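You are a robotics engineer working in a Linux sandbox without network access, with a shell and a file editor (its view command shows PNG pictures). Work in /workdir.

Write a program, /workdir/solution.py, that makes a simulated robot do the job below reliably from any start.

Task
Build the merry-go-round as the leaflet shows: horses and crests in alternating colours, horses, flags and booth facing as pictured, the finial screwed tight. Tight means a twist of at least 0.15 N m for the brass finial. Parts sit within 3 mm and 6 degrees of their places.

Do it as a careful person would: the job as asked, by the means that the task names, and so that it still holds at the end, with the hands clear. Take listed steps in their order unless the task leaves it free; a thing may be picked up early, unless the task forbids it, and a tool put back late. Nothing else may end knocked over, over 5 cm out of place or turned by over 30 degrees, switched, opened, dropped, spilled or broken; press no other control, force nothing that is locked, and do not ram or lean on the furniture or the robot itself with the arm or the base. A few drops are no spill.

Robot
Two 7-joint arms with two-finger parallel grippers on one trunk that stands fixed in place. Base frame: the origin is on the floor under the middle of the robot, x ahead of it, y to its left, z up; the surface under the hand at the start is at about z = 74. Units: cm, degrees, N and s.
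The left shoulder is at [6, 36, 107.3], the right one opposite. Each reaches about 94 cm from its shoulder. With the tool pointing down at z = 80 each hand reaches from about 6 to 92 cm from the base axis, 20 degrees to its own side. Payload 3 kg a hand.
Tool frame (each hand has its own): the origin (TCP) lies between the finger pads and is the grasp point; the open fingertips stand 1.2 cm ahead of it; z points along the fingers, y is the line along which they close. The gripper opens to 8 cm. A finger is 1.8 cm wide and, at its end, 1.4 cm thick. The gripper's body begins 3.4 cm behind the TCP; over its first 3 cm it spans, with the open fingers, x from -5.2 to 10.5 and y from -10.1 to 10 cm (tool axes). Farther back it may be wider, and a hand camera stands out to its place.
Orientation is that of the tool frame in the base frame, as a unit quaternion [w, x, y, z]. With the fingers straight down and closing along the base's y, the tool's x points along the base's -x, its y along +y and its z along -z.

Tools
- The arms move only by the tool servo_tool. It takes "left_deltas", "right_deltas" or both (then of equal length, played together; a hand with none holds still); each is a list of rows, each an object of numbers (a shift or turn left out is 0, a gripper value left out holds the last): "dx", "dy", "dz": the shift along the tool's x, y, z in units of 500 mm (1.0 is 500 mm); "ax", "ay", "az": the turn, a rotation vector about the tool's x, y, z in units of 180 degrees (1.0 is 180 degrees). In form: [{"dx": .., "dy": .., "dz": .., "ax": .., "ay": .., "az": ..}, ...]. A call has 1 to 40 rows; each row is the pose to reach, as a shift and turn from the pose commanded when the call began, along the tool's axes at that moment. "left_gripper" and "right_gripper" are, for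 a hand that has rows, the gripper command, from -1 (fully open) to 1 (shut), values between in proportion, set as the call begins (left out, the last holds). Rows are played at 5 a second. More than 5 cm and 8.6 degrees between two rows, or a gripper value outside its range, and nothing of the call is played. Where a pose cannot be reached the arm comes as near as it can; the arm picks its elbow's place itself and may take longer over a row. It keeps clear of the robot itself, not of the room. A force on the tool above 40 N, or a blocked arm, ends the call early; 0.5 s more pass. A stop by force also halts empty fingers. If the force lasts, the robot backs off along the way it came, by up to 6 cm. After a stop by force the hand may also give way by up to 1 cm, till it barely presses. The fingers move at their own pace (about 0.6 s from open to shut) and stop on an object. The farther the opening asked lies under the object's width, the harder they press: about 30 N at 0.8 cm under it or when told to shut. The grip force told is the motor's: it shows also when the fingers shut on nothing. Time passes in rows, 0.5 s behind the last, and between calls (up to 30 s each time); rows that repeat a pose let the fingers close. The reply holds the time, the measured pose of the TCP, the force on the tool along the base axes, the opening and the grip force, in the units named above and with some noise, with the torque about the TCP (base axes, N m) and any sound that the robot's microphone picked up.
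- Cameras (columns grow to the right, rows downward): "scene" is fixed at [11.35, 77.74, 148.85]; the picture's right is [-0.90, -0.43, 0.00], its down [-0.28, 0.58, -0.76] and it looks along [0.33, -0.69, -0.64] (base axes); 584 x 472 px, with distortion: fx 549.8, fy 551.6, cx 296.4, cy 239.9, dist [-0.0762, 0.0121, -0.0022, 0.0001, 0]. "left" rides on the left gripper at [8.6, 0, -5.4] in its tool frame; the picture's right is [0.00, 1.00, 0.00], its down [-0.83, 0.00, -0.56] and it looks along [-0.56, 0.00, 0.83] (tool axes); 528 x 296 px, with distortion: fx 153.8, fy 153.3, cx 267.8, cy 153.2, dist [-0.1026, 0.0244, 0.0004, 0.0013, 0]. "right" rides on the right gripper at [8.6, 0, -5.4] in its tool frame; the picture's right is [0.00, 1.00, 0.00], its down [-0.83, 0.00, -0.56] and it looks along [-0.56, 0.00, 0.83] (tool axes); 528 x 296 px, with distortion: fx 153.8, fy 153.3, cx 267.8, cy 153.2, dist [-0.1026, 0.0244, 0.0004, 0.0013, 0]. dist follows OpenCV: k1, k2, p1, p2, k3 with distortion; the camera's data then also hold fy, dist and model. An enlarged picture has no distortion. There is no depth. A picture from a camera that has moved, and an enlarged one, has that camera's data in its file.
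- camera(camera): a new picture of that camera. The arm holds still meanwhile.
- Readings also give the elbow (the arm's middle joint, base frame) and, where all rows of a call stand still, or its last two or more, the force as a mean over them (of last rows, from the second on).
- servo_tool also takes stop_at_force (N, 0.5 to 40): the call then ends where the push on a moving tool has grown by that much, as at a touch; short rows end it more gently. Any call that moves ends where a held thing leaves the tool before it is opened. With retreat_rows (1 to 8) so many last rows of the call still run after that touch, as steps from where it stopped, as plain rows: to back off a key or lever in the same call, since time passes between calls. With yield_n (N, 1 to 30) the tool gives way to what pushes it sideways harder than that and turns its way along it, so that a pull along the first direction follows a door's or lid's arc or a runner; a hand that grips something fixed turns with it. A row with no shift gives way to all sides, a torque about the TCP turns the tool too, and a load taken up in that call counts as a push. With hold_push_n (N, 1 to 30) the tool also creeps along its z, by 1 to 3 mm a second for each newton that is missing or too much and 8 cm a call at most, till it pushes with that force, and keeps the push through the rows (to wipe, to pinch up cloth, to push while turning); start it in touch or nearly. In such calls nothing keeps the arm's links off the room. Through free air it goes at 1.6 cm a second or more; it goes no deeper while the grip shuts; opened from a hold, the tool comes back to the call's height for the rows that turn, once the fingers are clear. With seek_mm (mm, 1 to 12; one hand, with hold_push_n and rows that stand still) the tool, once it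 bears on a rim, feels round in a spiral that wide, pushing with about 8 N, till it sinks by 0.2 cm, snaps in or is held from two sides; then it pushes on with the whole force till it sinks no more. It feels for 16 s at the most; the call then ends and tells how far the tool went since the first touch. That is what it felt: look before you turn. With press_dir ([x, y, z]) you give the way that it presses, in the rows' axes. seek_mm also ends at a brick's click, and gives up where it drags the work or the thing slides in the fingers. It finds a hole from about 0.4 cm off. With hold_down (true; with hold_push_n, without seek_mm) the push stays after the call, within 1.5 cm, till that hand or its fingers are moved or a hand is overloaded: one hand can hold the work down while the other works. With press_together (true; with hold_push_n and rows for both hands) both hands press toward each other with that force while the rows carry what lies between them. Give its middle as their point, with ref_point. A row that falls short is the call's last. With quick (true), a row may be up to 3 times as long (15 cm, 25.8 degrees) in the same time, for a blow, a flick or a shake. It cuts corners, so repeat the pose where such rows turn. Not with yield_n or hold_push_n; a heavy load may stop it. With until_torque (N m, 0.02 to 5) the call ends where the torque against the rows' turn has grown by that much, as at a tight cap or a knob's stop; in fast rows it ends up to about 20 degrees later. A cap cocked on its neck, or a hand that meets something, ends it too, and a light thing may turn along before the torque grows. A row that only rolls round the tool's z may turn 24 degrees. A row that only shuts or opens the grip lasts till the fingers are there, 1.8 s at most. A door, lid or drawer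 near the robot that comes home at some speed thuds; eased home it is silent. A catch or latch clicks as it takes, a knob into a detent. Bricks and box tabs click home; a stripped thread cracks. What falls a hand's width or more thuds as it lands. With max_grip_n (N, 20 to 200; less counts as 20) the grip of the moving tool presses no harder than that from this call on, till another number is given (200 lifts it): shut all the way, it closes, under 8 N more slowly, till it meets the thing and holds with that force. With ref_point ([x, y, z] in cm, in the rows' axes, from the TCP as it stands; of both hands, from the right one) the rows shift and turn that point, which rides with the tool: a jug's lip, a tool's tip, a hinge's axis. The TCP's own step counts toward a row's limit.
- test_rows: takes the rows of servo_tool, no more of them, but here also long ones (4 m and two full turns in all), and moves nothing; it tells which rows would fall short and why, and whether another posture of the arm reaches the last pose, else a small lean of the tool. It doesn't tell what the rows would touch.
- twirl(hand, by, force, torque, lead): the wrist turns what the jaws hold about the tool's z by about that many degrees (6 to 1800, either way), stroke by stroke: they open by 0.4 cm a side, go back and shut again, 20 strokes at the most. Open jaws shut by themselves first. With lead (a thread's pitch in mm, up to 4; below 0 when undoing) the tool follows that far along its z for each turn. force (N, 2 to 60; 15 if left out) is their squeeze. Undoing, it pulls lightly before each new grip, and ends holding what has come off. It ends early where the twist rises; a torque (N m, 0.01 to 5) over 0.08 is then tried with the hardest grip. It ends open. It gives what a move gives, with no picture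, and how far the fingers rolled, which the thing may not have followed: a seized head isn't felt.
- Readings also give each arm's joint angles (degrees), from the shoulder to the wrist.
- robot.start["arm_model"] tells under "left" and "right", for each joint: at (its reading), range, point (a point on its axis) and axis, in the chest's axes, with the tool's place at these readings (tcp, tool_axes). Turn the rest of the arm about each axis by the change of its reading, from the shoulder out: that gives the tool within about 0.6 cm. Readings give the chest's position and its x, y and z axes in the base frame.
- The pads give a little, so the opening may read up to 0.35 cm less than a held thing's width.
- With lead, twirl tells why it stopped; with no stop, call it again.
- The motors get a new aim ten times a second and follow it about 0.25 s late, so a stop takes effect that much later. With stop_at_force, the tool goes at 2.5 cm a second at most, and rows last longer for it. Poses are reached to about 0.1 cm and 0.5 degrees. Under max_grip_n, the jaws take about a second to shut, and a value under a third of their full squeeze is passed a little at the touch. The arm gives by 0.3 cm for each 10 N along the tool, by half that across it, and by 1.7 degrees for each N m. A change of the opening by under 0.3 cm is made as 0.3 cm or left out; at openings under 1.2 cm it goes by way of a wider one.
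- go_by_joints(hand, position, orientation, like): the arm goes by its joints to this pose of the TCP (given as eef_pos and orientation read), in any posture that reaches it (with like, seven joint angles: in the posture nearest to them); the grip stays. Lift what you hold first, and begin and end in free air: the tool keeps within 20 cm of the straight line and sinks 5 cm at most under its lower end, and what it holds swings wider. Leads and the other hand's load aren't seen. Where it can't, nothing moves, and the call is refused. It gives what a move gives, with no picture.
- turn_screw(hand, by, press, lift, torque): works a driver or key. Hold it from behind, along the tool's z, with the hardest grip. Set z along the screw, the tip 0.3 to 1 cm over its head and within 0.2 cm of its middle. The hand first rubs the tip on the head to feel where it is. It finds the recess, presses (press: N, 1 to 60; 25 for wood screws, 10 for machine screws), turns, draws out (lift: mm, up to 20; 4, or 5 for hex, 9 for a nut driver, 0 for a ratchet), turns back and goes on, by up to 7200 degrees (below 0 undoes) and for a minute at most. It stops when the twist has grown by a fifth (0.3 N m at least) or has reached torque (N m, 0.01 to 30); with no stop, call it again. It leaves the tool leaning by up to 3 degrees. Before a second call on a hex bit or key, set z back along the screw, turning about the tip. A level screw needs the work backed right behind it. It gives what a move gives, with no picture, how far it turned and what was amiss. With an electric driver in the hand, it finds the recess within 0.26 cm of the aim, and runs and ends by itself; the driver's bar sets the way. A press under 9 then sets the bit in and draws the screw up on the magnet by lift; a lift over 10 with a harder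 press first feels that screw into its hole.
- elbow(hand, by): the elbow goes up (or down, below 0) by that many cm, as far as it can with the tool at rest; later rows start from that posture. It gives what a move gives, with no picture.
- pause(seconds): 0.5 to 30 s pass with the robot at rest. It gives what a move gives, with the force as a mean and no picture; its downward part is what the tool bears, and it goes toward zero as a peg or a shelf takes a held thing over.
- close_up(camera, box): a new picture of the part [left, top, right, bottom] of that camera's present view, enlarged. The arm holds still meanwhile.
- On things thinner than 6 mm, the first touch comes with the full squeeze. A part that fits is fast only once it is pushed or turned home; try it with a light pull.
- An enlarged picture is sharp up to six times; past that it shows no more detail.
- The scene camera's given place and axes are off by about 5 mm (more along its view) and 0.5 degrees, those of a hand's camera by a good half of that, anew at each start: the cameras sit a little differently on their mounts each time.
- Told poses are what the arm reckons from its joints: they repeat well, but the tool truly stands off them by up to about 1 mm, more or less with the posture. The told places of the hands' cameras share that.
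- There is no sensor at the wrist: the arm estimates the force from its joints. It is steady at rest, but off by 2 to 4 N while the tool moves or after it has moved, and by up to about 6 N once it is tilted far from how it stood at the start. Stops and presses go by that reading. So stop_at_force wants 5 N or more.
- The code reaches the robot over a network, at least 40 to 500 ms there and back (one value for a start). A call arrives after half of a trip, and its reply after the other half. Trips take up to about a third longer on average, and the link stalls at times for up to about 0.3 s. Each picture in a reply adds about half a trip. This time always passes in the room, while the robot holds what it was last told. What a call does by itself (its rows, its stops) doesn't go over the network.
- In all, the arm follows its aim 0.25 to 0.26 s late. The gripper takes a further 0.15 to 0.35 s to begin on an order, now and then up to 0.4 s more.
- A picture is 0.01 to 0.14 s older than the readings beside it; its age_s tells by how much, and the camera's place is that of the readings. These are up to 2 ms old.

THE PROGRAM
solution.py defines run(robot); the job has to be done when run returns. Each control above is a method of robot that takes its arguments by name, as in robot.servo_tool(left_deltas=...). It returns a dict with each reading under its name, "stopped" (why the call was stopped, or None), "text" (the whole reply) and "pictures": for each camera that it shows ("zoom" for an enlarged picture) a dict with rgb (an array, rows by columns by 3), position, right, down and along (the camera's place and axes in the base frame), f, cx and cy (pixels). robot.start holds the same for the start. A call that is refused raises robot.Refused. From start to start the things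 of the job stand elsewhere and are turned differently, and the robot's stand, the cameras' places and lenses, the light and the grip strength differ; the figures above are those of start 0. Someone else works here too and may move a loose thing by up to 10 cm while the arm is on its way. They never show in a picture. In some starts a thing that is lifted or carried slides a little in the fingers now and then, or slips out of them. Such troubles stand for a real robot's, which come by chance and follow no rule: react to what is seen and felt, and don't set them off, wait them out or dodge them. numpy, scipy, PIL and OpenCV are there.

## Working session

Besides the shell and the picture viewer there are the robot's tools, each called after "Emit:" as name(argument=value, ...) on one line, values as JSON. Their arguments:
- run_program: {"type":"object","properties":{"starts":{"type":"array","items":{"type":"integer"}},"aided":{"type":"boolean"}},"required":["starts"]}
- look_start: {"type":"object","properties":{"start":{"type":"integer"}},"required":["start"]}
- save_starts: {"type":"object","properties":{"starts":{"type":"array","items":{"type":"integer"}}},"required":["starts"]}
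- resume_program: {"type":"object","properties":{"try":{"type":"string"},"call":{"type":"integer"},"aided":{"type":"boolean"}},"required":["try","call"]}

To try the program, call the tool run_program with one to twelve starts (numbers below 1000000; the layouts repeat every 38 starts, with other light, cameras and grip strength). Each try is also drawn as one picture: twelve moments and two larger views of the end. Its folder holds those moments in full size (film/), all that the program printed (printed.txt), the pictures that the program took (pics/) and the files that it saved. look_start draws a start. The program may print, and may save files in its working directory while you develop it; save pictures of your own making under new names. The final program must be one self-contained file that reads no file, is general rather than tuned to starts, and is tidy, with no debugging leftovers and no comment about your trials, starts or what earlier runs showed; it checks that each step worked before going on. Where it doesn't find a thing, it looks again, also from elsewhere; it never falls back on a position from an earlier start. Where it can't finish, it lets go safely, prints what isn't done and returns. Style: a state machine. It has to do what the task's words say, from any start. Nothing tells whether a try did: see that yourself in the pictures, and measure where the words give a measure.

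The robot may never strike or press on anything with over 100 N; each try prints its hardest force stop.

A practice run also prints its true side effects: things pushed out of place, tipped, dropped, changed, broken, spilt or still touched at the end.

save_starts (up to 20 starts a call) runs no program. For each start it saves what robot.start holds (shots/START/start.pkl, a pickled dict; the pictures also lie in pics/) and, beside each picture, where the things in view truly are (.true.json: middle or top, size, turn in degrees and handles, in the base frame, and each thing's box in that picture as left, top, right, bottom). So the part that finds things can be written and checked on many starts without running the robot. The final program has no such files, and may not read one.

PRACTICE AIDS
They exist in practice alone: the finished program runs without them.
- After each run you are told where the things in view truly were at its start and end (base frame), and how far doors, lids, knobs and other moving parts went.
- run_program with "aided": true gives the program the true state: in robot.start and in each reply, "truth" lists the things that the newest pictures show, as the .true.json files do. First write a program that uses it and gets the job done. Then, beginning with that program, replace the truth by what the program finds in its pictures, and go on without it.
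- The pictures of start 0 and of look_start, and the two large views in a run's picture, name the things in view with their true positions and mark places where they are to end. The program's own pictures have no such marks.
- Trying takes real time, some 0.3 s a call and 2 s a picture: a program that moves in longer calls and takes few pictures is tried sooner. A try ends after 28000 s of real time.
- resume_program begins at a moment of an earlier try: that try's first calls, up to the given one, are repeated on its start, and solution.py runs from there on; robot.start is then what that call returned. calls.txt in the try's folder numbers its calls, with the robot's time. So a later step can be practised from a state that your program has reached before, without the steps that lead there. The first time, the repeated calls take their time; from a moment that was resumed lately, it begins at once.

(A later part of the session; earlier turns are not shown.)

```bash
cd /workdir && cat src/40_world.py
```

```text
# ---------------------------------------------------------------- what stands where

# By how much a pose may be off, as shifts and turns in the base axes.
ROUGH = (0.6, 0.6, 0.15, 1.5, 1.5, 8)
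CLOSE = (0.2, 0.2, 0.1, 0.5, 0.5, 2)


@dataclass(eq=False)
class Thing:
    """A thing that has been seen. Its carrier, if any, is an arm or another thing."""
    kind: Kind
    local: np.ndarray
    carrier: object = None

    @property
    def pose(self):
        return self.local if self.carrier is None else self.carrier.pose @ self.local

    @pose.setter
    def pose(self, pose):
        self.local = pose if self.carrier is None else inv(self.carrier.pose) @ pose

    @property
    def middle(self):
        return carry(self.pose, self.kind.shape.middle)

    @property
    def skin(self):
        return carry(self.pose, self.kind.shape.skin)

    def pass_to(self, carrier):
        pose, self.carrier = self.pose, carrier
        self.pose = pose

    @property
    def root(self):
        return self.carrier.root if isinstance(self.carrier, Thing) else self

    def rides_on(self, carrier):
        return self is carrier or self.carrier is carrier or (
            isinstance(self.carrier, Thing) and self.carrier.rides_on(carrier))


class World:
    """The table and all that has been seen on it."""

    def __init__(self, table):
        self.table = table
        self.things = []
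        self.clutter = np.zeros((0, 3))

    def add(self, kind, pose):
        self.things.append(Thing(kind, pose))
        return self.things[-1]

    def all_of(self, *kinds):
        return [thing for thing in self.things if thing.kind in kinds]

    def level(self, points):
        """The height of the table or the mat under each point."""
        flat = np.array(points, float)[..., :2]
        heights = np.full(flat.shape[:-1], self.table)
        for mat in self.all_of(MAT):
            inside = np.abs((flat - mat.pose[:2, 3]) @ mat.pose[:2, :2]).max(-1) < MAT_SIDE / 2
            heights = np.where(inside, self.table + MAT_HEIGHT, heights)
        return heights

    def cover(self, view, middle, radius, without=()):
        """The triangles that may stand between a camera and a ball."""
        eye = view.camera[:3, 3]
        ray, triangles = middle - eye, [carry(view.tool, hand_triangles(view.gap))] if view.gap is not None else []
        for thing in self.things:
            pose = view.tool @ thing.local if isinstance(thing.carrier, Arm) else thing.pose
            offset = carry(pose, thing.kind.shape.middle) - eye
            in_line = norm(np.clip(offset @ ray / (ray @ ray), 0, 1) * ray - offset) < thing.kind.shape.radius + radius
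            if in_line and thing.kind is not MAT and thing not in without:
                triangles.append(carry(pose, thing.kind.shape.triangles))
        return np.concatenate([np.zeros((0, 3, 3)), *triangles])

    def sightings(self, shape, pose, views, without=()):
        """The views that may show a shape, each with what may hide it."""
        middle = carry(pose, shape.middle)
        return [(shape, view, self.cover(view, middle, shape.radius + 1, without)) for view in views
                if view.frames(middle, -0.7 * shape.radius * view.scale(middle))]

    def measure(self, shape, pose, views, spread, without=(), **options):
        return fit(self.sightings(shape, pose, views, without), pose, spread, **options)

    def group(self, thing):
        return [other for other in self.things if other.rides_on(thing)]

    def locate(self, thing, views, spread, poses=None, alone=False, keep=True, **options):
        """Measures a thing, alone or with all that rides on it, and keeps the pose if it is credible.

        Of several poses to begin with, the first is preferred where the views cannot tell.
        """
        group = [thing] if alone else self.group(thing)
        shape = joined(other.kind.shape.at(inv(thing.pose) @ other.pose) for other in group)
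        found = best((self.measure(shape, pose, views, spread, group, **options) for pose in poses or [thing.pose]), 0.04)
        if keep and found.is_fair:
            thing.pose = found.pose if thing.carrier else self.laid_flat(thing.kind, found.pose)
        return found

    def laid_flat(self, kind, pose):
        """The exact pose of a flat part that is seen lying on the table or a mat; any other pose as it is."""
        middle, face = carry(pose, kind.shape.middle), pose[:3, 1] * np.sign(pose[2, 1])
        flat = shift(*middle) @ turn(*np.degrees(np.cross(face, (0, 0, 1)))) @ shift(*-middle) @ pose
        flat = raised(flat, float(self.level(middle)) - kind.shape.lowest(flat))
        is_flat = np.abs(carry(flat, kind.shape.ends) - carry(pose, kind.shape.ends)).max() < 0.35
        return flat if kind.holder and lies(pose) and is_flat else pose

    def recognise(self, kind, pose, views, without=()):
        """The kind of this form whose paint is seen at a pose; the given one where that is unclear."""
        def evidence(other):
            found = self.measure(other.shape, pose, views, [0.01] * 6, without, tries=0)
            return found.paint * found.dabs + 2 * (other is kind)

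        return max(family_of(kind), key=evidence)

    def fresh_pixels(self, view, paint):
        """A mask of a view without the leaflet and the patches where known parts show a paint."""
        mask = np.ones(view.size[::-1], np.uint8)
        for thing in self.things:
            shape = thing.kind.shape
            marks = thing.skin[::20] if thing.kind is LEAFLET else carry(thing.pose, shape.dabs[shape.paints == paint])
            marks = marks[view.frames(marks, -50)]
            if len(marks) and thing.kind is not MAT:
                hull = cv2.convexHull(view.project(marks).astype(np.int32))
                cv2.fillConvexPoly(mask, hull, 0)
                cv2.polylines(mask, [hull], True, 0, int(view.scale(thing.middle)) + 2)
        return mask

    def paint_peaks(self, kind, rest, views, centre, reach, lifts):
        """Poses round a centre, so high over the ground, at which a kind's paints stand out; the likeliest first."""
        shape = kind.shape
        step = max(shape.radius / 12, 0.25)
        rim, half = int(1.2 * shape.radius / step) + 6, int(reach / step)
        axis = step * np.arange(-half - rim, half + rim + 1)
        places = (grid(axis, axis) + centre[:2]).reshape(len(axis), len(axis), 2)
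        places = np.dstack([places, self.level(places)])
        paints = sorted(set(shape.paints) & {PAINT[name] for name in kind.marks})
        masks = {paint: [self.fresh_pixels(view, paint) for view in views] for paint in paints}

        @lru_cache(None)
        def layer(paint, height):
            points = places + (0, 0, height * step)
            total, weight = 0.0, 0.5 * len(views)
            for view, mask in zip(views, masks[paint]):
                pixels = view.project(points).astype(np.float32)
                seen = cv2.remap(mask, pixels, None, cv2.INTER_NEAREST) * view.scale(centre)
                total += seen * view.feature(view.level(centre, 0.7 * step), pixels, 2 + paint)
                weight += seen
            return total / weight

        def share(paint, points):
            cells = np.rint(points / step).astype(int) + (rim, rim, 0)
            return np.mean([layer(paint, z)[x:x + 2 * half + 1, y:y + 2 * half + 1] for x, y, z in cells], axis=0)

        def score(pose):
            marks = [carry(turn(z=yaw) @ pose, shape.dabs) for yaw in range(0, 360, 15)]
            inside = np.max([np.mean([np.log(share(paint, points[shape.paints == paint]) + 0.1) for paint in paints], 0)
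                             for points in marks], axis=0)
            around = np.c_[ring(1.2 * shape.radius + 1, 12), np.full(12, carry(pose, shape.middle)[2])]
            return (np.exp(inside) - 0.1) * (1 - min((share(paint, around) for paint in paints), key=np.mean))

        scores = np.array([score(raised(rest, lift)) for lift in lifts])
        peaks = (scores >= maximum_filter(scores, (3, 9, 9))) & (scores > 0.08)
        middles = np.array([places[rim:-rim, rim:-rim] + (0, 0, lift) for lift in lifts])
        return [shift(*place) @ rest for place in middles[peaks][np.argsort(-scores[peaks])]]

    def settle(self, kind, poses, views, askew, without=()):
        """The best fit of a thing near any of some poses, turned any way round; askew, it needn't rest on the ground."""
        shape = kind.shape
        sightings = self.sightings(shape, poses[0], views, without)
        if not sightings:
            return Fit()
        slack = max(shape.radius / 10, 0.35)
        spread = np.array([slack, slack, 0.2, 2.0, 2.0, 8]) / np.repeat([1, max(shape.radius / 8, 1)], 3)
        spread += askew * np.array([0.1, 0.1, 0.3, 8, 8, 0])
        steps = RANDOM.normal(size=(1500 if askew else 300, 6)) * spread * (1, 1, askew, askew, askew, 1)
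        trials = []
        for pose in poses:
            for yaw in np.arange(0, 360 if tilt_of(pose) > 15 else kind.period, 2.5 * spread[5]):
                problem = posing(sightings, kind.spun(pose, yaw), spread)
                values, score = problem.best_step(np.zeros(6), steps, slack / 2 * (1 + askew))
                trials.append((score, problem.poses_for(values)[0]))
        trials.sort(key=lambda trial: -trial[0])
        spread *= 0.5, 0.5, 1, 1, 1, 0.5
        found = best(fit(sightings, pose, spread, tries=1 + 2 * askew) for _, pose in trials[:2 + len(poses)])
        if found.edges < 0.35:
            return found
        poses = [kind.spun(found.pose, 180), *kind.mistakable(found.pose)]
        return best([found, *(fit(sightings, pose, spread, tries=1) for pose in poses)])

    def resettle(self, thing, views, least_edges):
        """Tells whether a part is seen near its place in some other pose, at rest or tumbled, and keeps that pose."""
        kind, middle = thing.kind, thing.middle
        rests = [shift(*middle[:2], self.level(middle)) @ rest for rest in kind.rests()]
        for askew, poses in ((False, rests), (True, [shift(*middle) @ pose for pose in kind.tumbles()])):
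            found = self.settle(kind, poses, views, askew, [thing])
            if found.is_fair and found.edges > least_edges and not self.is_taken(kind, found.pose, thing):
                thing.pose = self.laid_flat(kind, found.pose)
                return True
        return False

    def is_taken(self, kind, pose, but=None):
        """Whether a known part is where a thing would be."""
        middle = carry(pose, kind.shape.middle)
        return any(norm(thing.middle - middle) < 1.2 or np.linalg.norm(thing.skin - middle, axis=1).min() < 0.3
                   for thing in self.things if thing.kind.grips and thing is not but)

    def gather(self, kinds, count, views, centre, reach, askew=False):
        """Adds so many things of one form from round a centre, as far as they are seen.

        A thing that has fallen may be askew: it may lie on others or lean on them.
        """
        added, doubtful = [], []
        lifts = np.arange(0.4, 16, 1.2) if askew else [0.0]

        def add(kind, found):
            if len(added) < count and not self.is_taken(kind, found.pose):
                added.append(self.add(self.recognise(kind, found.pose, views), self.laid_flat(kind, found.pose)))

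        for rest, kind in product(kinds[0].rests(), kinds):
            tried, misses, peaks = [], 0, None
            while len(added) < count and misses < 5:
                peaks = peaks or iter(self.paint_peaks(kind, rest, views, centre, reach, lifts))
                pose = next((pose for pose in peaks if not self.is_taken(kind, pose)
                             and not any(near(pose, other, 0.7, 1) for other in tried)), None)
                if pose is None:
                    break
                tried.append(pose)
                found = self.settle(kind, [pose], views, askew)
                if found.is_sure and not self.is_taken(kind, found.pose):
                    add(kind, found)
                    peaks = None
                else:
                    misses += 0.5 if found.is_fair else 1
                    doubtful += [(kind, found)] * bool(found.is_fair)
        for kind, found in sorted(doubtful, key=lambda guess: -guess[1].merit):
            add(kind, found)
        for thing in added:
            is_on_mat = abs(thing.pose[2, 3] - self.table - MAT_HEIGHT) < 0.4
            if thing.kind.holder and is_on_mat and tilt_of(thing.pose) < 10 and not self.holder_of(thing):
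                self.add(thing.kind.holder, standing(*thing.pose[:3, 3], yaw_of(thing.pose)))
        self.clutter = self.clutter[self.is_unexplained(self.clutter)]
        return added

    def lacks(self, kind):
        """How many things of a kind's form have not been found."""
        count = sum(count for kit in KIT.values() for kinds, count in kit if kind in kinds)
        return max(count - len(self.all_of(*family_of(kind))), 0)

    def take_stock(self, kind, views, centre):
        """Renews the poses and paints of the loose parts of a kind's form round a centre; forgets those not seen."""
        for thing in self.all_of(*family_of(kind)):
            if thing.carrier is None and norm((thing.middle - centre)[:2]) < 15:
                if self.locate(thing, views, ROUGH, thing.kind.mistakable(thing.pose)).edges > 0.58:
                    thing.kind = self.recognise(thing.kind, thing.pose, views, [thing])
                else:
                    self.things.remove(thing)

    def find_again(self, thing, views):
        """Looks for a thing that has been pushed aside with all that rides on it."""
        starts = (shift(x, y) @ thing.pose for x, y in sorted(grid((0, -7, 7), (0, -7, 7)), key=norm))
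        fits = (self.locate(thing, views, (3, 3, 0.1, 0.3, 0.3, 10), [pose], keep=False, tries=3) for pose in starts)
        found = next((found for found in fits if found.edges > 0.55), None)
        if found:
            thing.pose = found.pose
        return found is not None

    def holder_of(self, thing):
        return next((holder for holder in self.all_of(thing.kind.holder)
                     if norm(holder.pose[:3, 3] - thing.pose[:3, 3]) < 1), None)

    def is_unexplained(self, places):
        """Which places are well away from all known things."""
        known = np.concatenate([np.zeros((1, 2)), *(thing.skin[:, :2] for thing in self.things)])
        return cKDTree(known).query(places[:, :2])[0] > 2

    def find_clutter(self, views, centre, reach):
        """Takes for an obstacle what stands beside the mats and is brightly coloured in every view."""
        axis, heights = np.arange(-reach, reach + 0.1, 1.5), np.arange(1, 17, 1.5)
        places = grid(axis, axis) + centre[:2]
        places = places[self.is_unexplained(places)]
        points = np.array([np.c_[places, np.full(len(places), self.table + z)] for z in heights])
        framed = np.array([view.frames(points) for view in views])
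        plain = np.array([sum(view.feature(1, view.project(points), 2 + PAINT[name]) for name in ("wood", "grey"))
                          for view in views])
        solid = (framed.sum(0) >= 3) & ((framed * plain).max(0) < 0.6)
        self.clutter = np.concatenate([self.clutter, points[np.logical_and.accumulate(solid)]])


def find_cast(views, plinth):
    """By how much a camera's hues are off, from the plinth's paints."""
    offsets, usual = [], np.array([samples[0] for samples in PAINTS.values()])
    for view in views:
        sight = Sight(PLINTH.shape, plinth.pose, view, np.zeros((0, 3, 3)))
        columns, rows = np.rint(view.project(sight.dabs)).astype(int).T
        offsets.extend(hues(view.rgb[rows, columns]) - usual[sight.paints])
    return np.median(offsets, axis=0)


def find_mount(world, plinth, views, pad_view):
    """Fits where a camera sits on its hand, together with the plinth's pose. Changes the views."""
    if len(world.sightings(PLINTH.shape, plinth.pose, views)) < max(len(views), 2):
        return MOUNT, Fit()
    pads = [(pad_shape(pad_view.gap), pad_view, np.zeros((0, 3, 3)))]
    seen = fit(pads, pad_view.tool, (0.3, 0.3, 0.3, 0.1, 0.1, 0.1), tries=4).pose
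    mount = inv(seen) @ pad_view.camera
    for view in (*views, pad_view):
        view.mount = mount
    sightings = world.sightings(PLINTH.shape, plinth.pose, views, [plinth])
    start = fit(sightings, plinth.pose, (0.5, 0.5, 0.4, 0.1, 0.1, 1.5)).pose

    def poses_for(values):
        poses = [start @ twist(values[:6])] * len(views) + [pad_view.tool]
        return [view.camera @ inv(twist(values[6:])) @ inv(view.camera) @ pose
                for view, pose in zip((*views, pad_view), poses)]

    spread = (0.3, 0.3, 0.3, 0.05, 0.05, 1, 0.15, 0.15, 0.15, 0.4, 0.4, 0.4)
    found = Problem(sightings + pads, poses_for, spread).adjust(np.zeros(12), (6, 4, 2.5, 2))
    found.pose = start @ twist(found.values[:6])
    return mount @ twist(found.values[6:]), found
```

```bash
cd /workdir && cat src/50_plan.py
```

```text
# ---------------------------------------------------------------- planning

class Room:
    """Tells how far a hand, its wrist and its load keep from the things round them."""

    FAR = 3.0

    def __init__(self, world, without=(), margin=0.6):
        things = [thing for thing in world.things if thing.kind is not MAT and thing not in without]
        clouds = [(thing.skin, margin * (thing.kind is LEAFLET)) for thing in things] + [(world.clutter, 0.7)]
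        self.points = np.concatenate([cloud for cloud, _ in clouds])
        self.padding = np.concatenate([np.full(len(cloud), padding) for cloud, padding in clouds])
        self.tree, self.level = cKDTree(self.points), world.level

    def of_balls(self, middles, radius):
        distance, index = self.tree.query(middles, distance_upper_bound=radius + self.FAR)
        gaps = distance - np.r_[self.padding, 0][index]
        return min(gaps.min(), (middles[:, 2] - self.level(middles)).min()) - radius

    def of_hand(self, tool, gap):
        local = carry(inv(tool), self.points)
        close = (np.abs(local - (3, 0, -11)) < np.add((9, 10.5, 13), self.FAR)).all(1)
        local, padding, least = local[close], self.padding[close], self.FAR
        for pose, half, radius in finger_boxes(gap) + PALM + BRACKETS:
            core = np.subtract(half, radius)
            outside = np.abs((local - pose[:3, 3]) @ pose[:3, :3]) - core
            gaps = np.linalg.norm(np.maximum(outside, 0), axis=1) + np.minimum(outside.max(1), 0) - padding
            corners = carry(tool @ pose, CORNERS * core)
            above = (corners[:, 2] - self.level(corners)).min()
            least = min(least, gaps.min(initial=np.inf) - radius, above - radius)
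        return least

    def of_wrist(self, chain, joints):
        points = chain.forward(joints)[1]
        return self.of_balls(points[4] + np.outer((0, 0.2, 0.4), points[3] - points[4]), 6.5)

    def of_both(self, tool, gap, load):
        spare = self.of_hand(tool, gap)
        return spare if load is None else min(spare, self.of_balls(carry(tool @ load.local, load.kind.shape.skin), 0))


CORNERS = grid((-1, 1), (-1, 1), (-1, 1))
HOVER = 6.0


def drawn_back(tool, by):
    return tool @ shift(z=-by)


@dataclass
class Path:
    """Poses of the tool with the arm's joints at each."""
    poses: list
    postures: list
    strain: float = 0.0

    def on_to(self, chain, *stops):
        """This path continued through stops, turning whichever way round suits the wrist; or None."""
        path = self
        for stop in stops:
            if near(path.poses[-1], stop, 0.01, 0.05):
                continue
            options = []
            for long_way in (False, True):
                leg = between(path.poses[-1], stop, 3.5, 7.5, long_way)
                postures = chain.trace(leg, path.postures[-1])
                if postures:
                    strain = chain.strain(postures[-1]) + 0.2 * long_way
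                    options.append(Path(path.poses + leg, path.postures + postures, max(path.strain, strain)))
                    if strain < 0.2:
                        break
            if not options:
                return None
            path = min(options, key=lambda option: option.strain)
        return path


def find_route(world, arm, goal, gap):
    """The lowest way to a pose that keeps clear of everything."""
    room = Room(world, [arm.load])
    ends = [(tool, room.of_both(tool, gap, arm.load)) for tool in (arm.aim, goal)]

    def is_clear(tool, joints):
        wanted = min(1.5, *(spare - 0.2 + 0.05 * apart(tool, end)[0] for end, spare in ends))
        return room.of_both(tool, gap, arm.load) >= wanted and room.of_wrist(arm.chain, joints) > 0

    def ways():
        """Stops on the way: first level ones, and last a slanting way by a point above where the tool aims."""
        detours = product((0, 2, 4, 7, 11, 16, 22), (0, 6), (0, 4, -10))
        for lift, back, ahead in sorted(detours, key=lambda detour: np.abs(detour).sum()):
            first, last = drawn_back(arm.aim, back), drawn_back(goal, back)
            height = max(first[2, 3], last[2, 3]) + lift
            yield first, *(shift(ahead, 0, height - tool[2, 3]) @ tool for tool in (first, last)), last
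        for lift, height in product((0, 7), (10, 6, 14)):
            yield raised(arm.aim, lift), raised(drawn_back(goal, -HOVER), height)

    for stops in ways() if arm.chain.reaches(goal) else ():
        path = Path([arm.aim], [arm.joints]).on_to(arm.chain, *stops, goal)
        if path and all(map(is_clear, path.poses[1:], path.postures[1:])) and arm.can_follow(path.poses):
            return path.poses[1:] + [goal]
    return None


def viewpoint(point, distance, yaw, lean=0.0):
    """The tool's pose for its camera to look at a point from a distance."""
    camera = pointing_down(0, 0, 0, yaw, lean) @ MOUNT
    return shift(*(point - camera[:3, 3] - distance * camera[:3, 2])) @ camera @ inv(MOUNT)


def ball(middle, radius):
    return middle + radius * np.r_[np.eye(3), -np.eye(3)]


@dataclass(eq=False)
class Seat:
    """A place for a kind of part: on the part in another seat, or else in the base frame."""
    kind: Kind
    local: np.ndarray
    base: "Seat" = None
    thing: Thing = None
    entry: float = None
    attempts: int = 0
    pinches: int = 0
    is_new: bool = True      # not yet inspected
    is_off: bool = False     # found to be wrong, and past mending

    def __post_init__(self):
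        self.entry = self.kind.entry if self.entry is None else self.entry

    @property
    def pose(self):
        return self.local if self.base is None else self.base.thing.pose @ self.local

    @property
    def stances(self):
        """The ways in which a part may come to stand here, the right one first."""
        leans = [np.multiply(way, lean) for lean in self.kind.play for way in (1, -1)]
        return [self.pose, self.pose @ turn(z=180),
                *(self.pose @ shift(z=0.27 + norm(lean) / 90) @ turn(*lean) @ shift(z=-0.3) for lean in leans)]

    @property
    def is_askew(self):
        """Whether the part leans or rides high in its socket. A flag cannot lean far in its own."""
        if not (self.thing and self.kind.holder):
            return False
        off = inv(self.pose) @ self.thing.pose
        return norm(off[:3, 3]) > 0.27 or tilt_of(off) > (6 if self.kind is FLAG else 3.5)

    def holds(self, pose, distance=0.25, angle=4.5):
        """Whether a part at this pose is in the seat. In a socket it may still be askew."""
        bounds = (0.6, 42) if self.kind.holder else (distance, angle)
        return any(near(other, self.pose, *bounds) for other in self.kind.alike(pose))

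    def vacate(self):
        self.thing.pass_to(None)
        self.thing, self.is_new, self.is_off = None, True, False

    def take(self, thing):
        thing.pose = min(thing.kind.alike(thing.pose), key=lambda pose: apart(pose, self.pose)[1])
        thing.pass_to(self.base.thing)
        self.thing = thing


def open_seat(kind, place, local):
    """A seat on a bare top, for a thing at a pose in the frame of that place."""
    pose = place @ local
    return Seat(kind, raised(pose, place[2, 3] - kind.shape.lowest(pose)), entry=0.0)


def leaflet_seats(plinth):
    """The seats in the order of the leaflet's steps."""
    platform, column = Seat(PLATFORM, shift(z=2.2), plinth), Seat(COLUMN, shift(z=4.4), plinth)
    deck, canopy = Seat(DECK, shift(z=6.4), column), Seat(CANOPY, standing(0, 0, 6.9, 30), column)
    return [platform, *(Seat(HORSES[k % 2], local, platform) for k, local in enumerate(HORSE_SEATS)),
            column, deck, *(Seat(CRESTS[k % 2], local, deck) for k, local in enumerate(CREST_SEATS)),
            canopy, Seat(FINIAL, shift(z=3.5), canopy),
            Seat(BOOTH, BOOTH_SEAT, plinth), *(Seat(FLAG, local, plinth) for local in FLAG_SEATS)]


# Joint angles of the right arm at rest: with its elbow up, then swung outwards and inwards.
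POSTURES = np.array([(-7, -15, -11, 143, -3, 52, -16), (59, -48, -71, 139, -49, 70, 18), (66, -64, -72, 137, -59, 82, 25),
                     (-94, -44, 69, 139, 45, 67, -52), (-101, -58, 72, 138, 56, 78, -60)], float)


def rest_pose(arm):
    return pointing_down(48, 50 * SIDE[arm.name], 102)


def rest_postures(arm):
    mirror = np.array([-SIDE[arm.name], 1] * 4)[:7]
    return [arm.chain.follow(rest_pose(arm), posture * mirror) for posture in POSTURES]


def is_wound_up(arm):
    return np.abs(arm.joints[[0, 2, 4]]).max() > 80


@dataclass
class Move:
    """One way to bring a thing to a seat. Of the poses in which it looks alike, it is taken in one."""
    thing: Thing
    start: np.ndarray
    grip: Grip
    seat: Seat
    cost: float
    wide: float = None               # the opening on the way in
    arm: Arm = None
    posture: np.ndarray = None       # to be taken first, at rest
    views: list = None               # of the thing where it is picked up
    held: np.ndarray = None          # the thing's pose in the hand
    misses: int = 0
    strokes: int = 0
    slides: int = 0

    @property
    def pick(self):
        return self.start @ self.grip.pose

    @property
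    def place(self):
        return self.seat.pose @ self.grip.pose

    @property
    def ajar(self):
        return max(self.grip.width + 0.9, 2.2)


def is_workable(tool):
    """Whether the tool points downwards and closes about level."""
    return tool[2, 2] < -0.4 and abs(tool[2, 1]) < 0.45


def awkwardness(tool):
    """Grows from zero as the tool turns its camera from the robot's side, or closes on a slope."""
    return abs(wrap(yaw_of(tool) - 180)) / 400 + 4 * abs(tool[2, 1])


def faces_robot(thing):
    return abs(wrap(yaw_of(thing.pose) + 90)) < 15


class Planner:
    """Chooses the thing, the grip, the arm and its posture for a seat.

    A bold one goes closer to the leaflet, and folds an arm tighter.
    """

    LEAST_ROOM = 0.15

    def __init__(self, world, arms, failed, is_bold):
        self.world, self.arms, self.failed = world, arms, failed
        self.least_stretch = 0.0 if is_bold else 17.5
        self.room_without = lru_cache(None)(lambda *things: Room(world, things, -0.2 if is_bold else 0.6))
        self.postures = lru_cache(None)(rest_postures)
        self.spares = {}

    def spare(self, room, tool, grip, gap, lift=0.0):
        """The least room that the hand has at a pose, on its way back from there, and above it."""
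        tool = raised(tool, 0.4 * grip.grazes)
        key = room, gap, (tool + 1e-6).round(2).tobytes()
        if key not in self.spares:
            poses = [drawn_back(tool, by) for by in (0, 1, 2, 4, HOVER)]
            poses += [raised(tool, by) for by in np.arange(lift, 0.5, -1.5)]
            self.spares[key] = Room.FAR
            for pose in poses:
                if self.spares[key] > 0:
                    self.spares[key] = min(self.spares[key], room.of_hand(pose, gap))
        return self.spares[key]

    def opening(self, room, pick, grip):
        """The room at a pick with the fingers' opening; that is a narrow one only if it leaves more room."""
        wide, narrow = min(grip.width + 2.0, 8.0), max(grip.width + 1.0, 1.5)
        return max((self.spare(room, pick, grip, gap), gap) for gap in (wide, narrow))

    def arms_for(self, *tools):
        """The arms that can work at these poses, without folding too tightly or meeting the other one at its rest."""
        if not all(map(is_workable, tools)):
            return []
        tightest = min(arm.chain.stretch(drawn_back(tool, HOVER)) for arm in self.arms for tool in tools)
        return [arm for arm in self.arms if tightest > self.least_stretch and arm.chain.reaches(*tools)
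                and min(SIDE[arm.name] * tool[1, 3] for tool in tools) > -36]

    def picks(self, thing, loose):
        poses = ((start, grip, start @ grip.pose) for start in thing.kind.alike(thing.pose)
                 for grip in thing.kind.grips if loose or not grip.loose)
        return [(start, grip, pick) for start, grip, pick in poses if self.arms_for(pick)]

    def options(self, things, seats, loose=False, gone=()):
        """The moves that leave room for the hand, cheapest first, each with the cost of its tightness."""
        moves = []
        for thing in things:
            for (start, grip, pick), (seat, cost) in product(self.picks(thing, loose), seats):
                place = seat.pose @ grip.pose
                arms = self.arms_for(place, pick)
                if arms:
                    cost += 0.5 * max(min(arm.chain.stretch(pick) for arm in arms) - ARM_LENGTH + 4, 0)
                    looks_outwards = seat.base and seat.local[:2, 3] @ (seat.local @ grip.pose)[:2, 0] < -1
                    cost += grip.cost + awkwardness(pick) + awkwardness(place) + 0.6 * bool(looks_outwards)
                    cost += 0.01 * (pick[0, 3] + norm(pick[:3, 3] - place[:3, 3]))
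                    moves.append(Move(thing, start, grip, seat, cost))
        for move in sorted(moves, key=lambda move: move.cost):
            spare, move.wide = self.opening(self.room_without(*gone), move.pick, move.grip)
            if spare > self.LEAST_ROOM:
                room = self.room_without(*gone or [move.thing])
                spare = min(spare, self.spare(room, move.place, move.grip, move.ajar, move.seat.entry + 2.5))
            if spare > self.LEAST_ROOM:
                yield move, 1.5 * max(0.8 - spare, 0) + 8 * max(0.4 - spare, 0)

    def strain(self, move, chain, path):
        """How hard a move is on an arm that begins with a path; infinite if it cannot make it."""
        strain = 0.0
        for tool, room in ((move.pick, self.room_without()), (move.place, self.room_without(move.thing))):
            path = path.on_to(chain, raised(tool, 10), drawn_back(tool, HOVER), tool)
            if path is None or room.of_wrist(chain, path.postures[-1]) < 0.5:
                return np.inf
            strain += chain.strain(path.postures[-1])
            path = path.on_to(chain, raised(tool, 10))
            if path is None:
                return np.inf
        return strain + path.strain

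    def beginnings(self, move):
        """The arms and postures that may begin a move, as (cost, arm, posture)."""
        for arm in self.arms_for(move.pick, move.place):
            if not any(other is arm and near(pick, move.pick, 1, 12) for other, pick in self.failed):
                across = 0.04 * max(-SIDE[arm.name] * (move.pick[1, 3] + move.place[1, 3]), 0)
                yield across + 0.5 * is_wound_up(arm), arm, None
                for number, posture in enumerate(self.postures(arm)):
                    yield across + 0.4 + 0.1 * number, arm, posture

    def choose(self, things, seats, loose=False):
        chosen, least = None, np.inf
        for move, tightness in islice(self.options(things, seats, loose), 60):
            if move.cost > least - 0.15:
                break
            for cost, arm, posture in sorted(self.beginnings(move), key=lambda beginning: beginning[0]):
                cost += move.cost + tightness
                if cost < least - 0.15:
                    path = Path([arm.aim], [arm.joints]) if posture is None else Path([rest_pose(arm)], [posture])
                    cost += self.strain(move, arm.chain, path)
                    if cost < least:
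                        chosen, least = replace(move, arm=arm, posture=posture, cost=cost), cost
        return chosen

    def onward(self, thing, pose, goal):
        """The cost of bringing a thing on from another pose to a seat, if there is one to go to."""
        if goal is None:
            return 0.0
        options = self.options([Thing(thing.kind, pose)], [(goal, 0.0)], gone=[thing])
        return next((move.cost + tightness for move, tightness in options), np.inf)

    def empty_holders(self, thing, goal):
        """The holders that a thing may go into, its own too if it is turned round."""
        world, kind = self.world, thing.kind
        taken = [world.holder_of(other) for other in world.all_of(*family_of(kind)) if other is not thing]
        seats = [Seat(kind, local, Seat(holder.kind, holder.pose, thing=holder))
                 for holder in world.all_of(kind.holder) if holder not in taken for local in holder.kind.alike(np.eye(4))]
        return [(seat, self.onward(thing, seat.pose, goal)) for seat in seats
                if not any(near(seat.pose, pose, 1, 30) for pose in kind.alike(thing.pose))]

    def free_places(self, thing):
        """Open places on the mats, each in a dozen turns."""
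        room, steps = self.room_without(thing), np.arange(-9, 9.1, 3)
        places = np.concatenate([carry(mat.pose, grid(steps, steps, [MAT_HEIGHT])) for mat in self.world.all_of(MAT)])
        free = np.minimum(room.tree.query(places + (0, 0, 3))[0], 12)
        awkward = 0.1 * np.linalg.norm(places - thing.middle, axis=1) + 0.5 * np.maximum(52 - places[:, 0], 0)
        return [standing(*place, yaw) for place in places[np.argsort(awkward - free)[:2]] for yaw in range(0, 360, 30)]

    def resting_places(self, thing, goal):
        """Where a thing may be stood up to be gripped anew, each with the cost of going on from there."""
        if thing.kind.holder:
            seats = self.empty_holders(thing, goal)
        else:
            tilts, seats = [(0, 0), *(ring(10, 4) if lies(thing.pose) else ())], []
            for upright in self.free_places(thing):
                cost = self.onward(thing, upright, goal)
                seats += [(open_seat(thing.kind, upright, turn(*tilt, 0)), cost + 0.05 * norm(tilt)) for tilt in tilts]
        return [(seat, cost) for seat, cost in seats if cost < np.inf]

    def lying_places(self, thing):
        """Where a thing may be laid down again: best flat, and with its top towards the robot's middle."""
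        poses = [(0.0, rest) for rest in thing.kind.rests()[1:] if tilt_of(rest) < 100]
        poses.append((1.0, shift(*-thing.middle) @ thing.pose))
        seats = [(open_seat(thing.kind, place, pose), cost) for place in self.free_places(thing) for cost, pose in poses]
        return [(seat, cost + 2 * seat.pose[:2, 2] @ unit(seat.pose[:2, 3])) for seat, cost in seats
                if not near(seat.pose, thing.pose, 5, 35)]

    def stretch(self, plinth_pose):
        """How far the arms must stretch to the back of a carousel that stands at a pose."""
        return max(arm.chain.stretch(pointing_down(*plinth_pose[:3, 3] + (7, 0, 20))) for arm in self.arms)

    def is_handy(self, plinth):
        return faces_robot(plinth) and self.stretch(plinth.pose) < ARM_LENGTH - 3

    def handy_places(self, plinth):
        """Where the plinth may stand between the mats, in easy reach and with its front to the robot."""
        room, seats = self.room_without(plinth), []
        foremost = max((mat.middle[0] - MAT_SIDE / 4 for mat in self.world.all_of(MAT)), default=plinth.middle[0])
        for offset in grid(np.arange(-10, 3, 2), np.arange(-6, 7, 2), (0,)):
            pose = standing(*(plinth.middle + offset), -90) @ shift(*-PLINTH.shape.middle)
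            skin = carry(pose, PLINTH.shape.skin)
            spare = room.tree.query(skin)[0].min()
            on_table = plinth.middle[0] + offset[0] >= min(foremost, plinth.middle[0])
            is_better = not faces_robot(plinth) or self.stretch(pose) < self.stretch(plinth.pose) - 1.5
            if is_better and spare > 0.7 and on_table and np.all(self.world.level(skin) == self.world.table):
                cost = 0.1 * norm(offset) + 0.15 * max(6 - spare, 0) + 0.5 * max(self.stretch(pose) - ARM_LENGTH + 5, 0)
                seats.append((Seat(PLINTH, pose), cost))
        return seats

    def move_aside(self, thing, goal):
        """A move that stands a thing up better for its seat, or else lays it down where it is easier to take."""
        move = self.choose([thing], self.resting_places(thing, goal), loose=True)
        if move is None and tilt_of(thing.pose) > 10:
            return self.choose([thing], self.lying_places(thing), loose=True)
        return move

    def blocker(self, thing):
        """The small part that must go before the hand has room at a thing, if there is one."""
        others = [other for other in self.world.things
                  if other.kind.tilts and other is not thing and self.world.group(other) == [other]]
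        others = sorted(others, key=lambda other: norm(other.middle - thing.middle))[:5]
        for count, last in enumerate([None, *others]):
            room = self.room_without(*others[:count])
            if any(self.opening(room, pick, grip)[0] > 0.3 for _, grip, pick in self.picks(thing, True)):
                return last
        return None

    def make_way(self, thing, seats):
        """A move that takes the blocker of a thing aside, or else early to a socket of its own."""
        other = self.blocker(thing)
        if other is None:
            return None
        aside = [(seat, cost) for seat, cost in self.resting_places(other, None)
                 if norm(seat.pose[:3, 3] - thing.middle) > 12]
        own = [(seat, 0.0) for seat in seats if seat.kind is other.kind and seat.base.thing and not seat.thing]
        return self.choose([other], aside) or self.choose([other], own if other.kind.holder and not other.carrier else [])

    def pinch(self, seat):
        """A move that starts with the open fingers upright round the top of a part that is askew in its socket."""
        top = carry(inv(seat.pose) @ seat.thing.pose, seat.kind.shape.middle * (0, 0, 1.6))
        beside = replace(seat, local=seat.local @ shift(*top[:2]))
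        move = self.choose([Thing(seat.kind, beside.pose)], [(beside, 0.0)])
        return move and replace(move, thing=seat.thing, start=beside.pose, seat=seat, wide=move.ajar)

    def move_to(self, seat, things):
        """A move straight to the seat, or else one that brings a thing nearer to that."""
        move = self.choose(things, [(seat, 0.0)])
        for thing in things:
            move = move or self.move_aside(thing, seat)
        return move
```

```bash
cd /workdir && sed -n 1,320p src/60_job.py
```

```text
# ---------------------------------------------------------------- the job

class State(Enum):
    FIND_PLINTH = auto()
    CALIBRATE = auto()
    SURVEY = auto()
    SEARCH = auto()
    PLAN = auto()
    APPROACH = auto()
    GRASP = auto()
    LIFT = auto()
    CARRY = auto()
    ALIGN = auto()
    INSERT = auto()
    SCREW = auto()
    REGRIP = auto()
    EASE_BACK = auto()
    PUT_BACK = auto()
    RECOVER = auto()
    RELEASE = auto()
    CHECK = auto()
    STRAIGHTEN = auto()
    INSPECT = auto()
    FINISH = auto()
    DONE = auto()


# By how much a held part may be off, in the tool's axes: as it was gripped, and after it has slid.
GRIPPED = (0.08, 0.03, 0.08, 0.5, 1.0, 1.0)
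SLID = (0.4, 0.05, 0.4, 1.0, 8.0, 2.0)
# The play of a part in its seat, and how it may stand there when it has just been let go.
SEATED = (0.05, 0.05, 0.05, 0.5, 0.5, 2.0)
LET_GO = (0.15, 0.1, 0.15, 1.5, 2.5, 3.0)
# Where a camera looks at the table from, as (distance, yaw, lean), the best stands first.
STANDS = [(38, -50, 10), (40, 0, 14), (38, 50, 10), (30, 0, -12), (34, 100, 0), (34, -100, 0),
          (32, 40, -15), (32, -40, -15), (34, -150, -5)]
MOST_ATTEMPTS, MOST_PINCHES = 15, 6
PITCH, STROKE, MOST_STROKES = 0.1, 240, 18
COLUMN_PLAY = 4.0        # by which the column can turn on its peg, either way


class Job:
    def __init__(self, robot):
        self.robot, readings = robot, dict(robot.start)
        self.arms = {name: Arm(robot, name, readings) for name in SIDE}
        self.world = World(74.0)
        self.plinth = Seat(PLINTH, np.eye(4), entry=0.0)
        self.seats = leaflet_seats(self.plinth)
        self.move = None         # the move under way
        self.failed = []         # arms and grips that came to nothing
        self.missing = []        # the kinds to search for, each with the place to begin
        self.least_edges = 0.56  # the share of its edges by which a loose part is believed to be there
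        self.is_tight = False

    def run(self):
        state = State.FIND_PLINTH
        while state is not State.DONE:
            try:
                state = getattr(self, state.name.lower())()
            except Dropped:
                state = State.RECOVER
            except self.robot.Refused as refusal:
                print("refused:", refusal)
                state = State.DONE if state is State.FINISH else State.FINISH
        self.report()

    def report(self):
        undone = [seat.kind.name for seat in self.seats if seat.thing is None or seat.is_off or seat.is_askew]
        print("Not done: " + ", ".join(undone) if undone else "The merry-go-round is built and its finial is tight.")

    # ---- getting about

    def fly(self, arm, goal, gap=None):
        route = find_route(self.world, arm, goal, max(arm.gap, gap or 0))
        return route is not None and not arm.play(route, gap)

    def is_free(self, arm, tool):
        return Room(self.world, [arm.load]).of_both(tool, 8.0, arm.load) > 1.5

    def sidestep(self, arm):
        """Takes a hand that has no way to its rest a little way in some direction, mostly to its own side."""
        stands = (shift(*step) @ arm.aim for step in RANDOM.normal((0, 7 * SIDE[arm.name], 3), 5, (12, 3)))
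        return any(self.is_free(arm, stand) and self.fly(arm, stand) for stand in stands)

    def park(self, arm, posture=None):
        """Takes an arm to its rest, and there into a given posture or out of a wound-up one; tells whether it got there.

        With its wrist flipped over, an arm gets there only with the tool leaning.
        """
        pose, sidesteps = rest_pose(arm), 0
        while not (near(arm.aim, pose, 1, 45) or self.fly(arm, pose) or self.fly(arm, pose @ turn(y=-40))):
            sidesteps += 1
            if sidesteps > 4 or not self.sidestep(arm):
                return False
        if posture is not None or is_wound_up(arm):
            posture = rest_postures(arm)[0] if posture is None else posture
            with suppress(self.robot.Refused):
                arm.act("go_by_joints", position=pose[:3, 3].tolist(), orientation=[0, 0, 1, 0], like=posture.tolist())
        return True

    def travel(self, arm, goal, gap=None):
        """Takes a hand to a pose by a clear route, with the other arm out of the way."""
        for other in self.arms.values():
            if other is not arm:
                self.park(other)
        return self.fly(arm, goal, gap)

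    def get_to(self, arm, goal, gap=None, posture=None):
        """Travels to a pose; if there is no direct route, by way of the arm's rest."""
        return self.travel(arm, goal, gap) or self.park(arm, posture) and self.travel(arm, goal, gap)

    def visit(self, arm, stands, count, gap=None):
        """Takes a hand to the first so many of these poses that are free and in reach, one by one."""
        return islice((stand for stand in stands if self.is_free(arm, stand) and self.travel(arm, stand, gap)), count)

    def look_round(self, arm, centre, reach, count, swing=0.0):
        """Enlarged and wide pictures, by turns, of the table round a centre."""
        stands = [viewpoint(centre, distance, yaw * SIDE[arm.name] + swing, lean) for distance, yaw, lean in STANDS]
        square = centre + grid((-reach, reach), (-reach, reach), (0,))
        return [view for _ in self.visit(arm, stands, count, 8.0)
                for view in (arm.look_closely(square, 1.0), arm.look())]

    def look_down_on(self, arm, thing, count=1):
        """More pictures of a thing, from above and from other sides."""
        stands = [viewpoint(thing.middle, distance, yaw_of(arm.aim) - 180 + side)
                  for distance, side in product((18, 24, 30), (35, -35, 80, -80))]
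        return [arm.look_closely(np.r_[thing.skin, ball(thing.middle, 3)], 1.5) for _ in self.visit(arm, stands, count)]

    def arm_for(self, point):
        return self.arms["left" if point[1] > self.plinth.thing.middle[1] else "right"]

    # ---- finding things

    def find_plinth(self):
        self.plinth.attempts += 1
        pictures, ahead, found = self.robot.start["pictures"], np.array([60, 0, self.world.table]), []
        if not self.world.things:
            views = [scene_view(pictures["scene"])] + [arm.view_of(pictures[name]) for name, arm in self.arms.items()]
            found = self.world.gather([PLINTH], 1, views, ahead, 35)
        self.world.things = found
        for arm in self.arms.values():
            found = found or self.world.gather([PLINTH], 1, self.look_round(arm, ahead + (0, 0, 8), 24, 3), ahead, 35)
        if not found or self.plinth.attempts > 3:
            return State.FINISH
        self.plinth.thing = found[0]
        self.world.add(LEAFLET, standing(*(found[0].middle[:2] + (17, 0)), self.world.table, -90))
        return State.CALIBRATE

    def calibrate(self):
        """Finds, by the plinth and the finger pads, how each camera sits and how it tints colours."""
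        world, plinth = self.world, self.plinth.thing
        for name, arm in self.arms.items():
            stands = [viewpoint(plinth.middle, 24, yaw * SIDE[name]) for yaw in (55, -10, -85, 20, -45, 100, -130)]
            views = [arm.look_closely(plinth.skin, 1.1) for _ in self.visit(arm, stands, 3, 5.0)]
            pads = arm.look_closely(carry(arm.pose, pad_shape(arm.gap).ends))
            mount, found = find_mount(world, plinth, views, pads)
            if not found.is_sure:
                return State.FIND_PLINTH
            plinth.pose = standing(*found.pose[:3, 3], yaw_of(found.pose))
            arm.mount, arm.cast, world.table = mount, find_cast(views, plinth), found.pose[2, 3]
        return State.SURVEY

    def survey(self):
        """Finds the leaflet, and on both sides of the plinth the mat with the parts."""
        world, middle = self.world, self.plinth.thing.middle
        centres = {name: np.array([middle[0] - 1, middle[1] + 30 * side, world.table]) for name, side in SIDE.items()}
        views = {name: self.look_round(self.arms[name], centres[name], 16, 4) for name in ("right", "left")}
        leaflet = world.all_of(LEAFLET)[0]
        world.locate(leaflet, views["left"][1::2] + views["right"][1::2],
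                     (3, 5, 0.2, 0.3, 0.3, 7), [shift(2) @ leaflet.pose], tries=6)
        for name, centre in centres.items():
            for kinds, count in KIT[name]:
                if len(world.gather(kinds, count, views[name], centre, 12 if MAT in kinds else 25)) < count:
                    self.missing.append((kinds[0], centre))
            world.find_clutter(views[name], centre, 36)
        return State.PLAN

    def search(self):
        """Looks for the parts of one form: where one was last, and from there on all over the table."""
        world, plinth, (kind, last) = self.world, self.plinth.thing, self.missing.pop(0)
        centres = sorted((plinth.middle + (-2, y, 0) for y in (0, 29, -29, 54, -54)), key=lambda other: norm(other - last))
        for x, y, _ in [last, *centres]:
            centre = np.array([x, y, world.table])
            arm = self.arm_for(centre)
            views = self.look_round(arm, centre, 14, 4, RANDOM.uniform(-20, 20))
            if abs(y - plinth.middle[1]) > 45:
                world.find_clutter(views, centre, 18)
            if world.find_again(plinth, views) if kind is PLINTH else self.find_rest(arm, kind, views, centre):
                return State.PLAN
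        self.least_edges -= 0.05
        return State.PLAN

    def find_rest(self, arm, kind, views, centre):
        """Counts in what is seen of a form and bears a closer look; tells whether all are there."""
        world = self.world
        world.take_stock(kind, views, centre)
        for askew in (False, True):
            for thing in world.gather(family_of(kind), world.lacks(kind), views, centre, 20, askew):
                if not self.is_seen(arm, thing, self.look_down_on(arm, thing, 2)):
                    world.things.remove(thing)
        return not world.lacks(kind)

    def is_seen(self, arm, thing, views):
        """Measures a loose part and tells whether it is there, as it was thought to be or otherwise."""
        found = self.world.locate(thing, views, ROUGH, thing.kind.mistakable(thing.pose))
        if not (found.is_fair and found.edges > self.least_edges):
            views += self.look_down_on(arm, thing, 2) if len(views) < 2 else []
            if thing.kind is PLINTH or not self.world.resettle(thing, views, self.least_edges):
                return False
        thing.kind = self.world.recognise(thing.kind, thing.pose, views, [thing])
        return True

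    def lose(self, thing):
        self.missing.append((thing.kind, thing.middle))
        return State.SEARCH

    # ---- choosing the next move

    def free(self, kind):
        return [thing for thing in self.world.all_of(kind) if thing.carrier is None]

    def next_seat(self):
        """The first empty seat, after counting in each part that has been seen to sit in its own."""
        for seat in self.seats:
            for thing in self.free(seat.kind):
                if seat.thing is None and seat.holds(thing.pose) and (seat.kind is not FINIAL or self.is_tight):
                    seat.take(thing)
            if seat.thing is None:
                return seat
        return None

    def moves_for(self, seat):
        """Moves towards filling a seat, or None in their stead.

        First the plinth is set straight, and strays are taken from its side before the carousel shuts them in.
        """
        world, plinth = self.world, self.plinth.thing
        planner = Planner(world, self.arms.values(), self.failed, seat.attempts >= 4)
        if seat is self.seats[0] and seat.attempts < 3 and not planner.is_handy(plinth):
            yield planner.choose([plinth], planner.handy_places(plinth))
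        for thing in world.things:
            is_stray = world.level(thing.middle) == world.table and norm((thing.middle - plinth.middle)[:2]) < 20
            if is_stray and thing.kind.tilts and thing.carrier is None:
                yield planner.move_to(seat, [thing]) if thing.kind is seat.kind else planner.move_aside(thing, None)
                yield planner.make_way(thing, self.seats)
        yield planner.move_to(seat, self.free(seat.kind))
        for thing in self.free(seat.kind):
            yield planner.make_way(thing, self.seats)

    def plan(self):
        if self.missing:
            return State.SEARCH
        seat = self.next_seat()
        for other in self.seats:
            if other.is_askew and other.pinches < MOST_PINCHES:
                other.pinches += 1
                self.move = Planner(self.world, self.arms.values(), [], True).pinch(other)
                if self.move:
                    return State.STRAIGHTEN
        if (seat is None or seat.kind is COLUMN) and any(other.thing and other.is_new for other in self.seats):
            return State.INSPECT
        if seat is None or seat.attempts >= MOST_ATTEMPTS:
            return State.FINISH
        seat.attempts += 1
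        self.move = next(filter(None, self.moves_for(seat)), None)
        if self.move:
            for other in self.seats:
                if other.thing is self.move.thing:
                    other.vacate()
            return State.APPROACH
        seat.attempts += 2
        self.failed = []
        self.missing.append((seat.kind, [*self.free(seat.kind), self.plinth.thing][0].middle))
        return State.SEARCH

    # ---- picking a part up

    def hover(self, tool):
        """Takes the open hand of a move to just short of a pose."""
        move = self.move
        if move.posture is not None:
            self.park(move.arm, move.posture)
        return self.get_to(move.arm, drawn_back(tool, HOVER), move.wide, move.posture)

    def approach(self):
        """Hovers over the part and makes sure of what and where it is."""
        move, arm, thing = self.move, self.move.arm, self.move.thing
        thing.pose = move.start
        if not self.hover(move.pick):
            self.failed.append((arm, move.pick))
            return State.PLAN
        move.views = [arm.look_closely(thing.skin, 1.3)]
        if is_low(move.views[0]):
            move.views += self.look_down_on(arm, thing)
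        if not self.is_seen(arm, thing, move.views):
            if thing.kind is not PLINTH:
                self.world.things.remove(thing)
            return self.lose(thing)
        if thing.kind is not move.seat.kind or not near(move.start, thing.pose, 0.5, 6):
            return State.PLAN
        move.start = thing.pose
        return State.GRASP if len(move.views) == 1 or self.travel(arm, drawn_back(move.pick, HOVER)) else State.PLAN

    def grasp(self):
        move, world = self.move, self.world
        arm, thing, pick = move.arm, move.thing, move.pick
        arm.move(drawn_back(pick, 3), pick, step=0.2 if move.grip.grazes else 0.5, stop_at_force=8)
        if move.grip.grazes and arm.move(raised(pick, -0.45), step=0.1, stop_at_force=6):
            arm.move(raised(arm.pose, 0.1))
        views = [arm.look_closely(thing.skin)]
        if near(arm.pose, pick, 0.25 + 0.25 * move.grip.grazes, 2) and world.locate(thing, views, CLOSE).is_fair:
            if is_low(views[0]):
                world.locate(thing, views + move.views, CLOSE)
            holder = world.holder_of(thing)
            if holder and tilt_of(thing.pose) < 3:
                holder.pose = standing(*thing.pose[:3, 3], yaw_of(thing.pose))
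            if self.take_hold(move.grip.force):
                is_on_stud = thing.kind is FINIAL and move.seat.base and apart(thing.pose, move.seat.pose)[0] < 0.7
```

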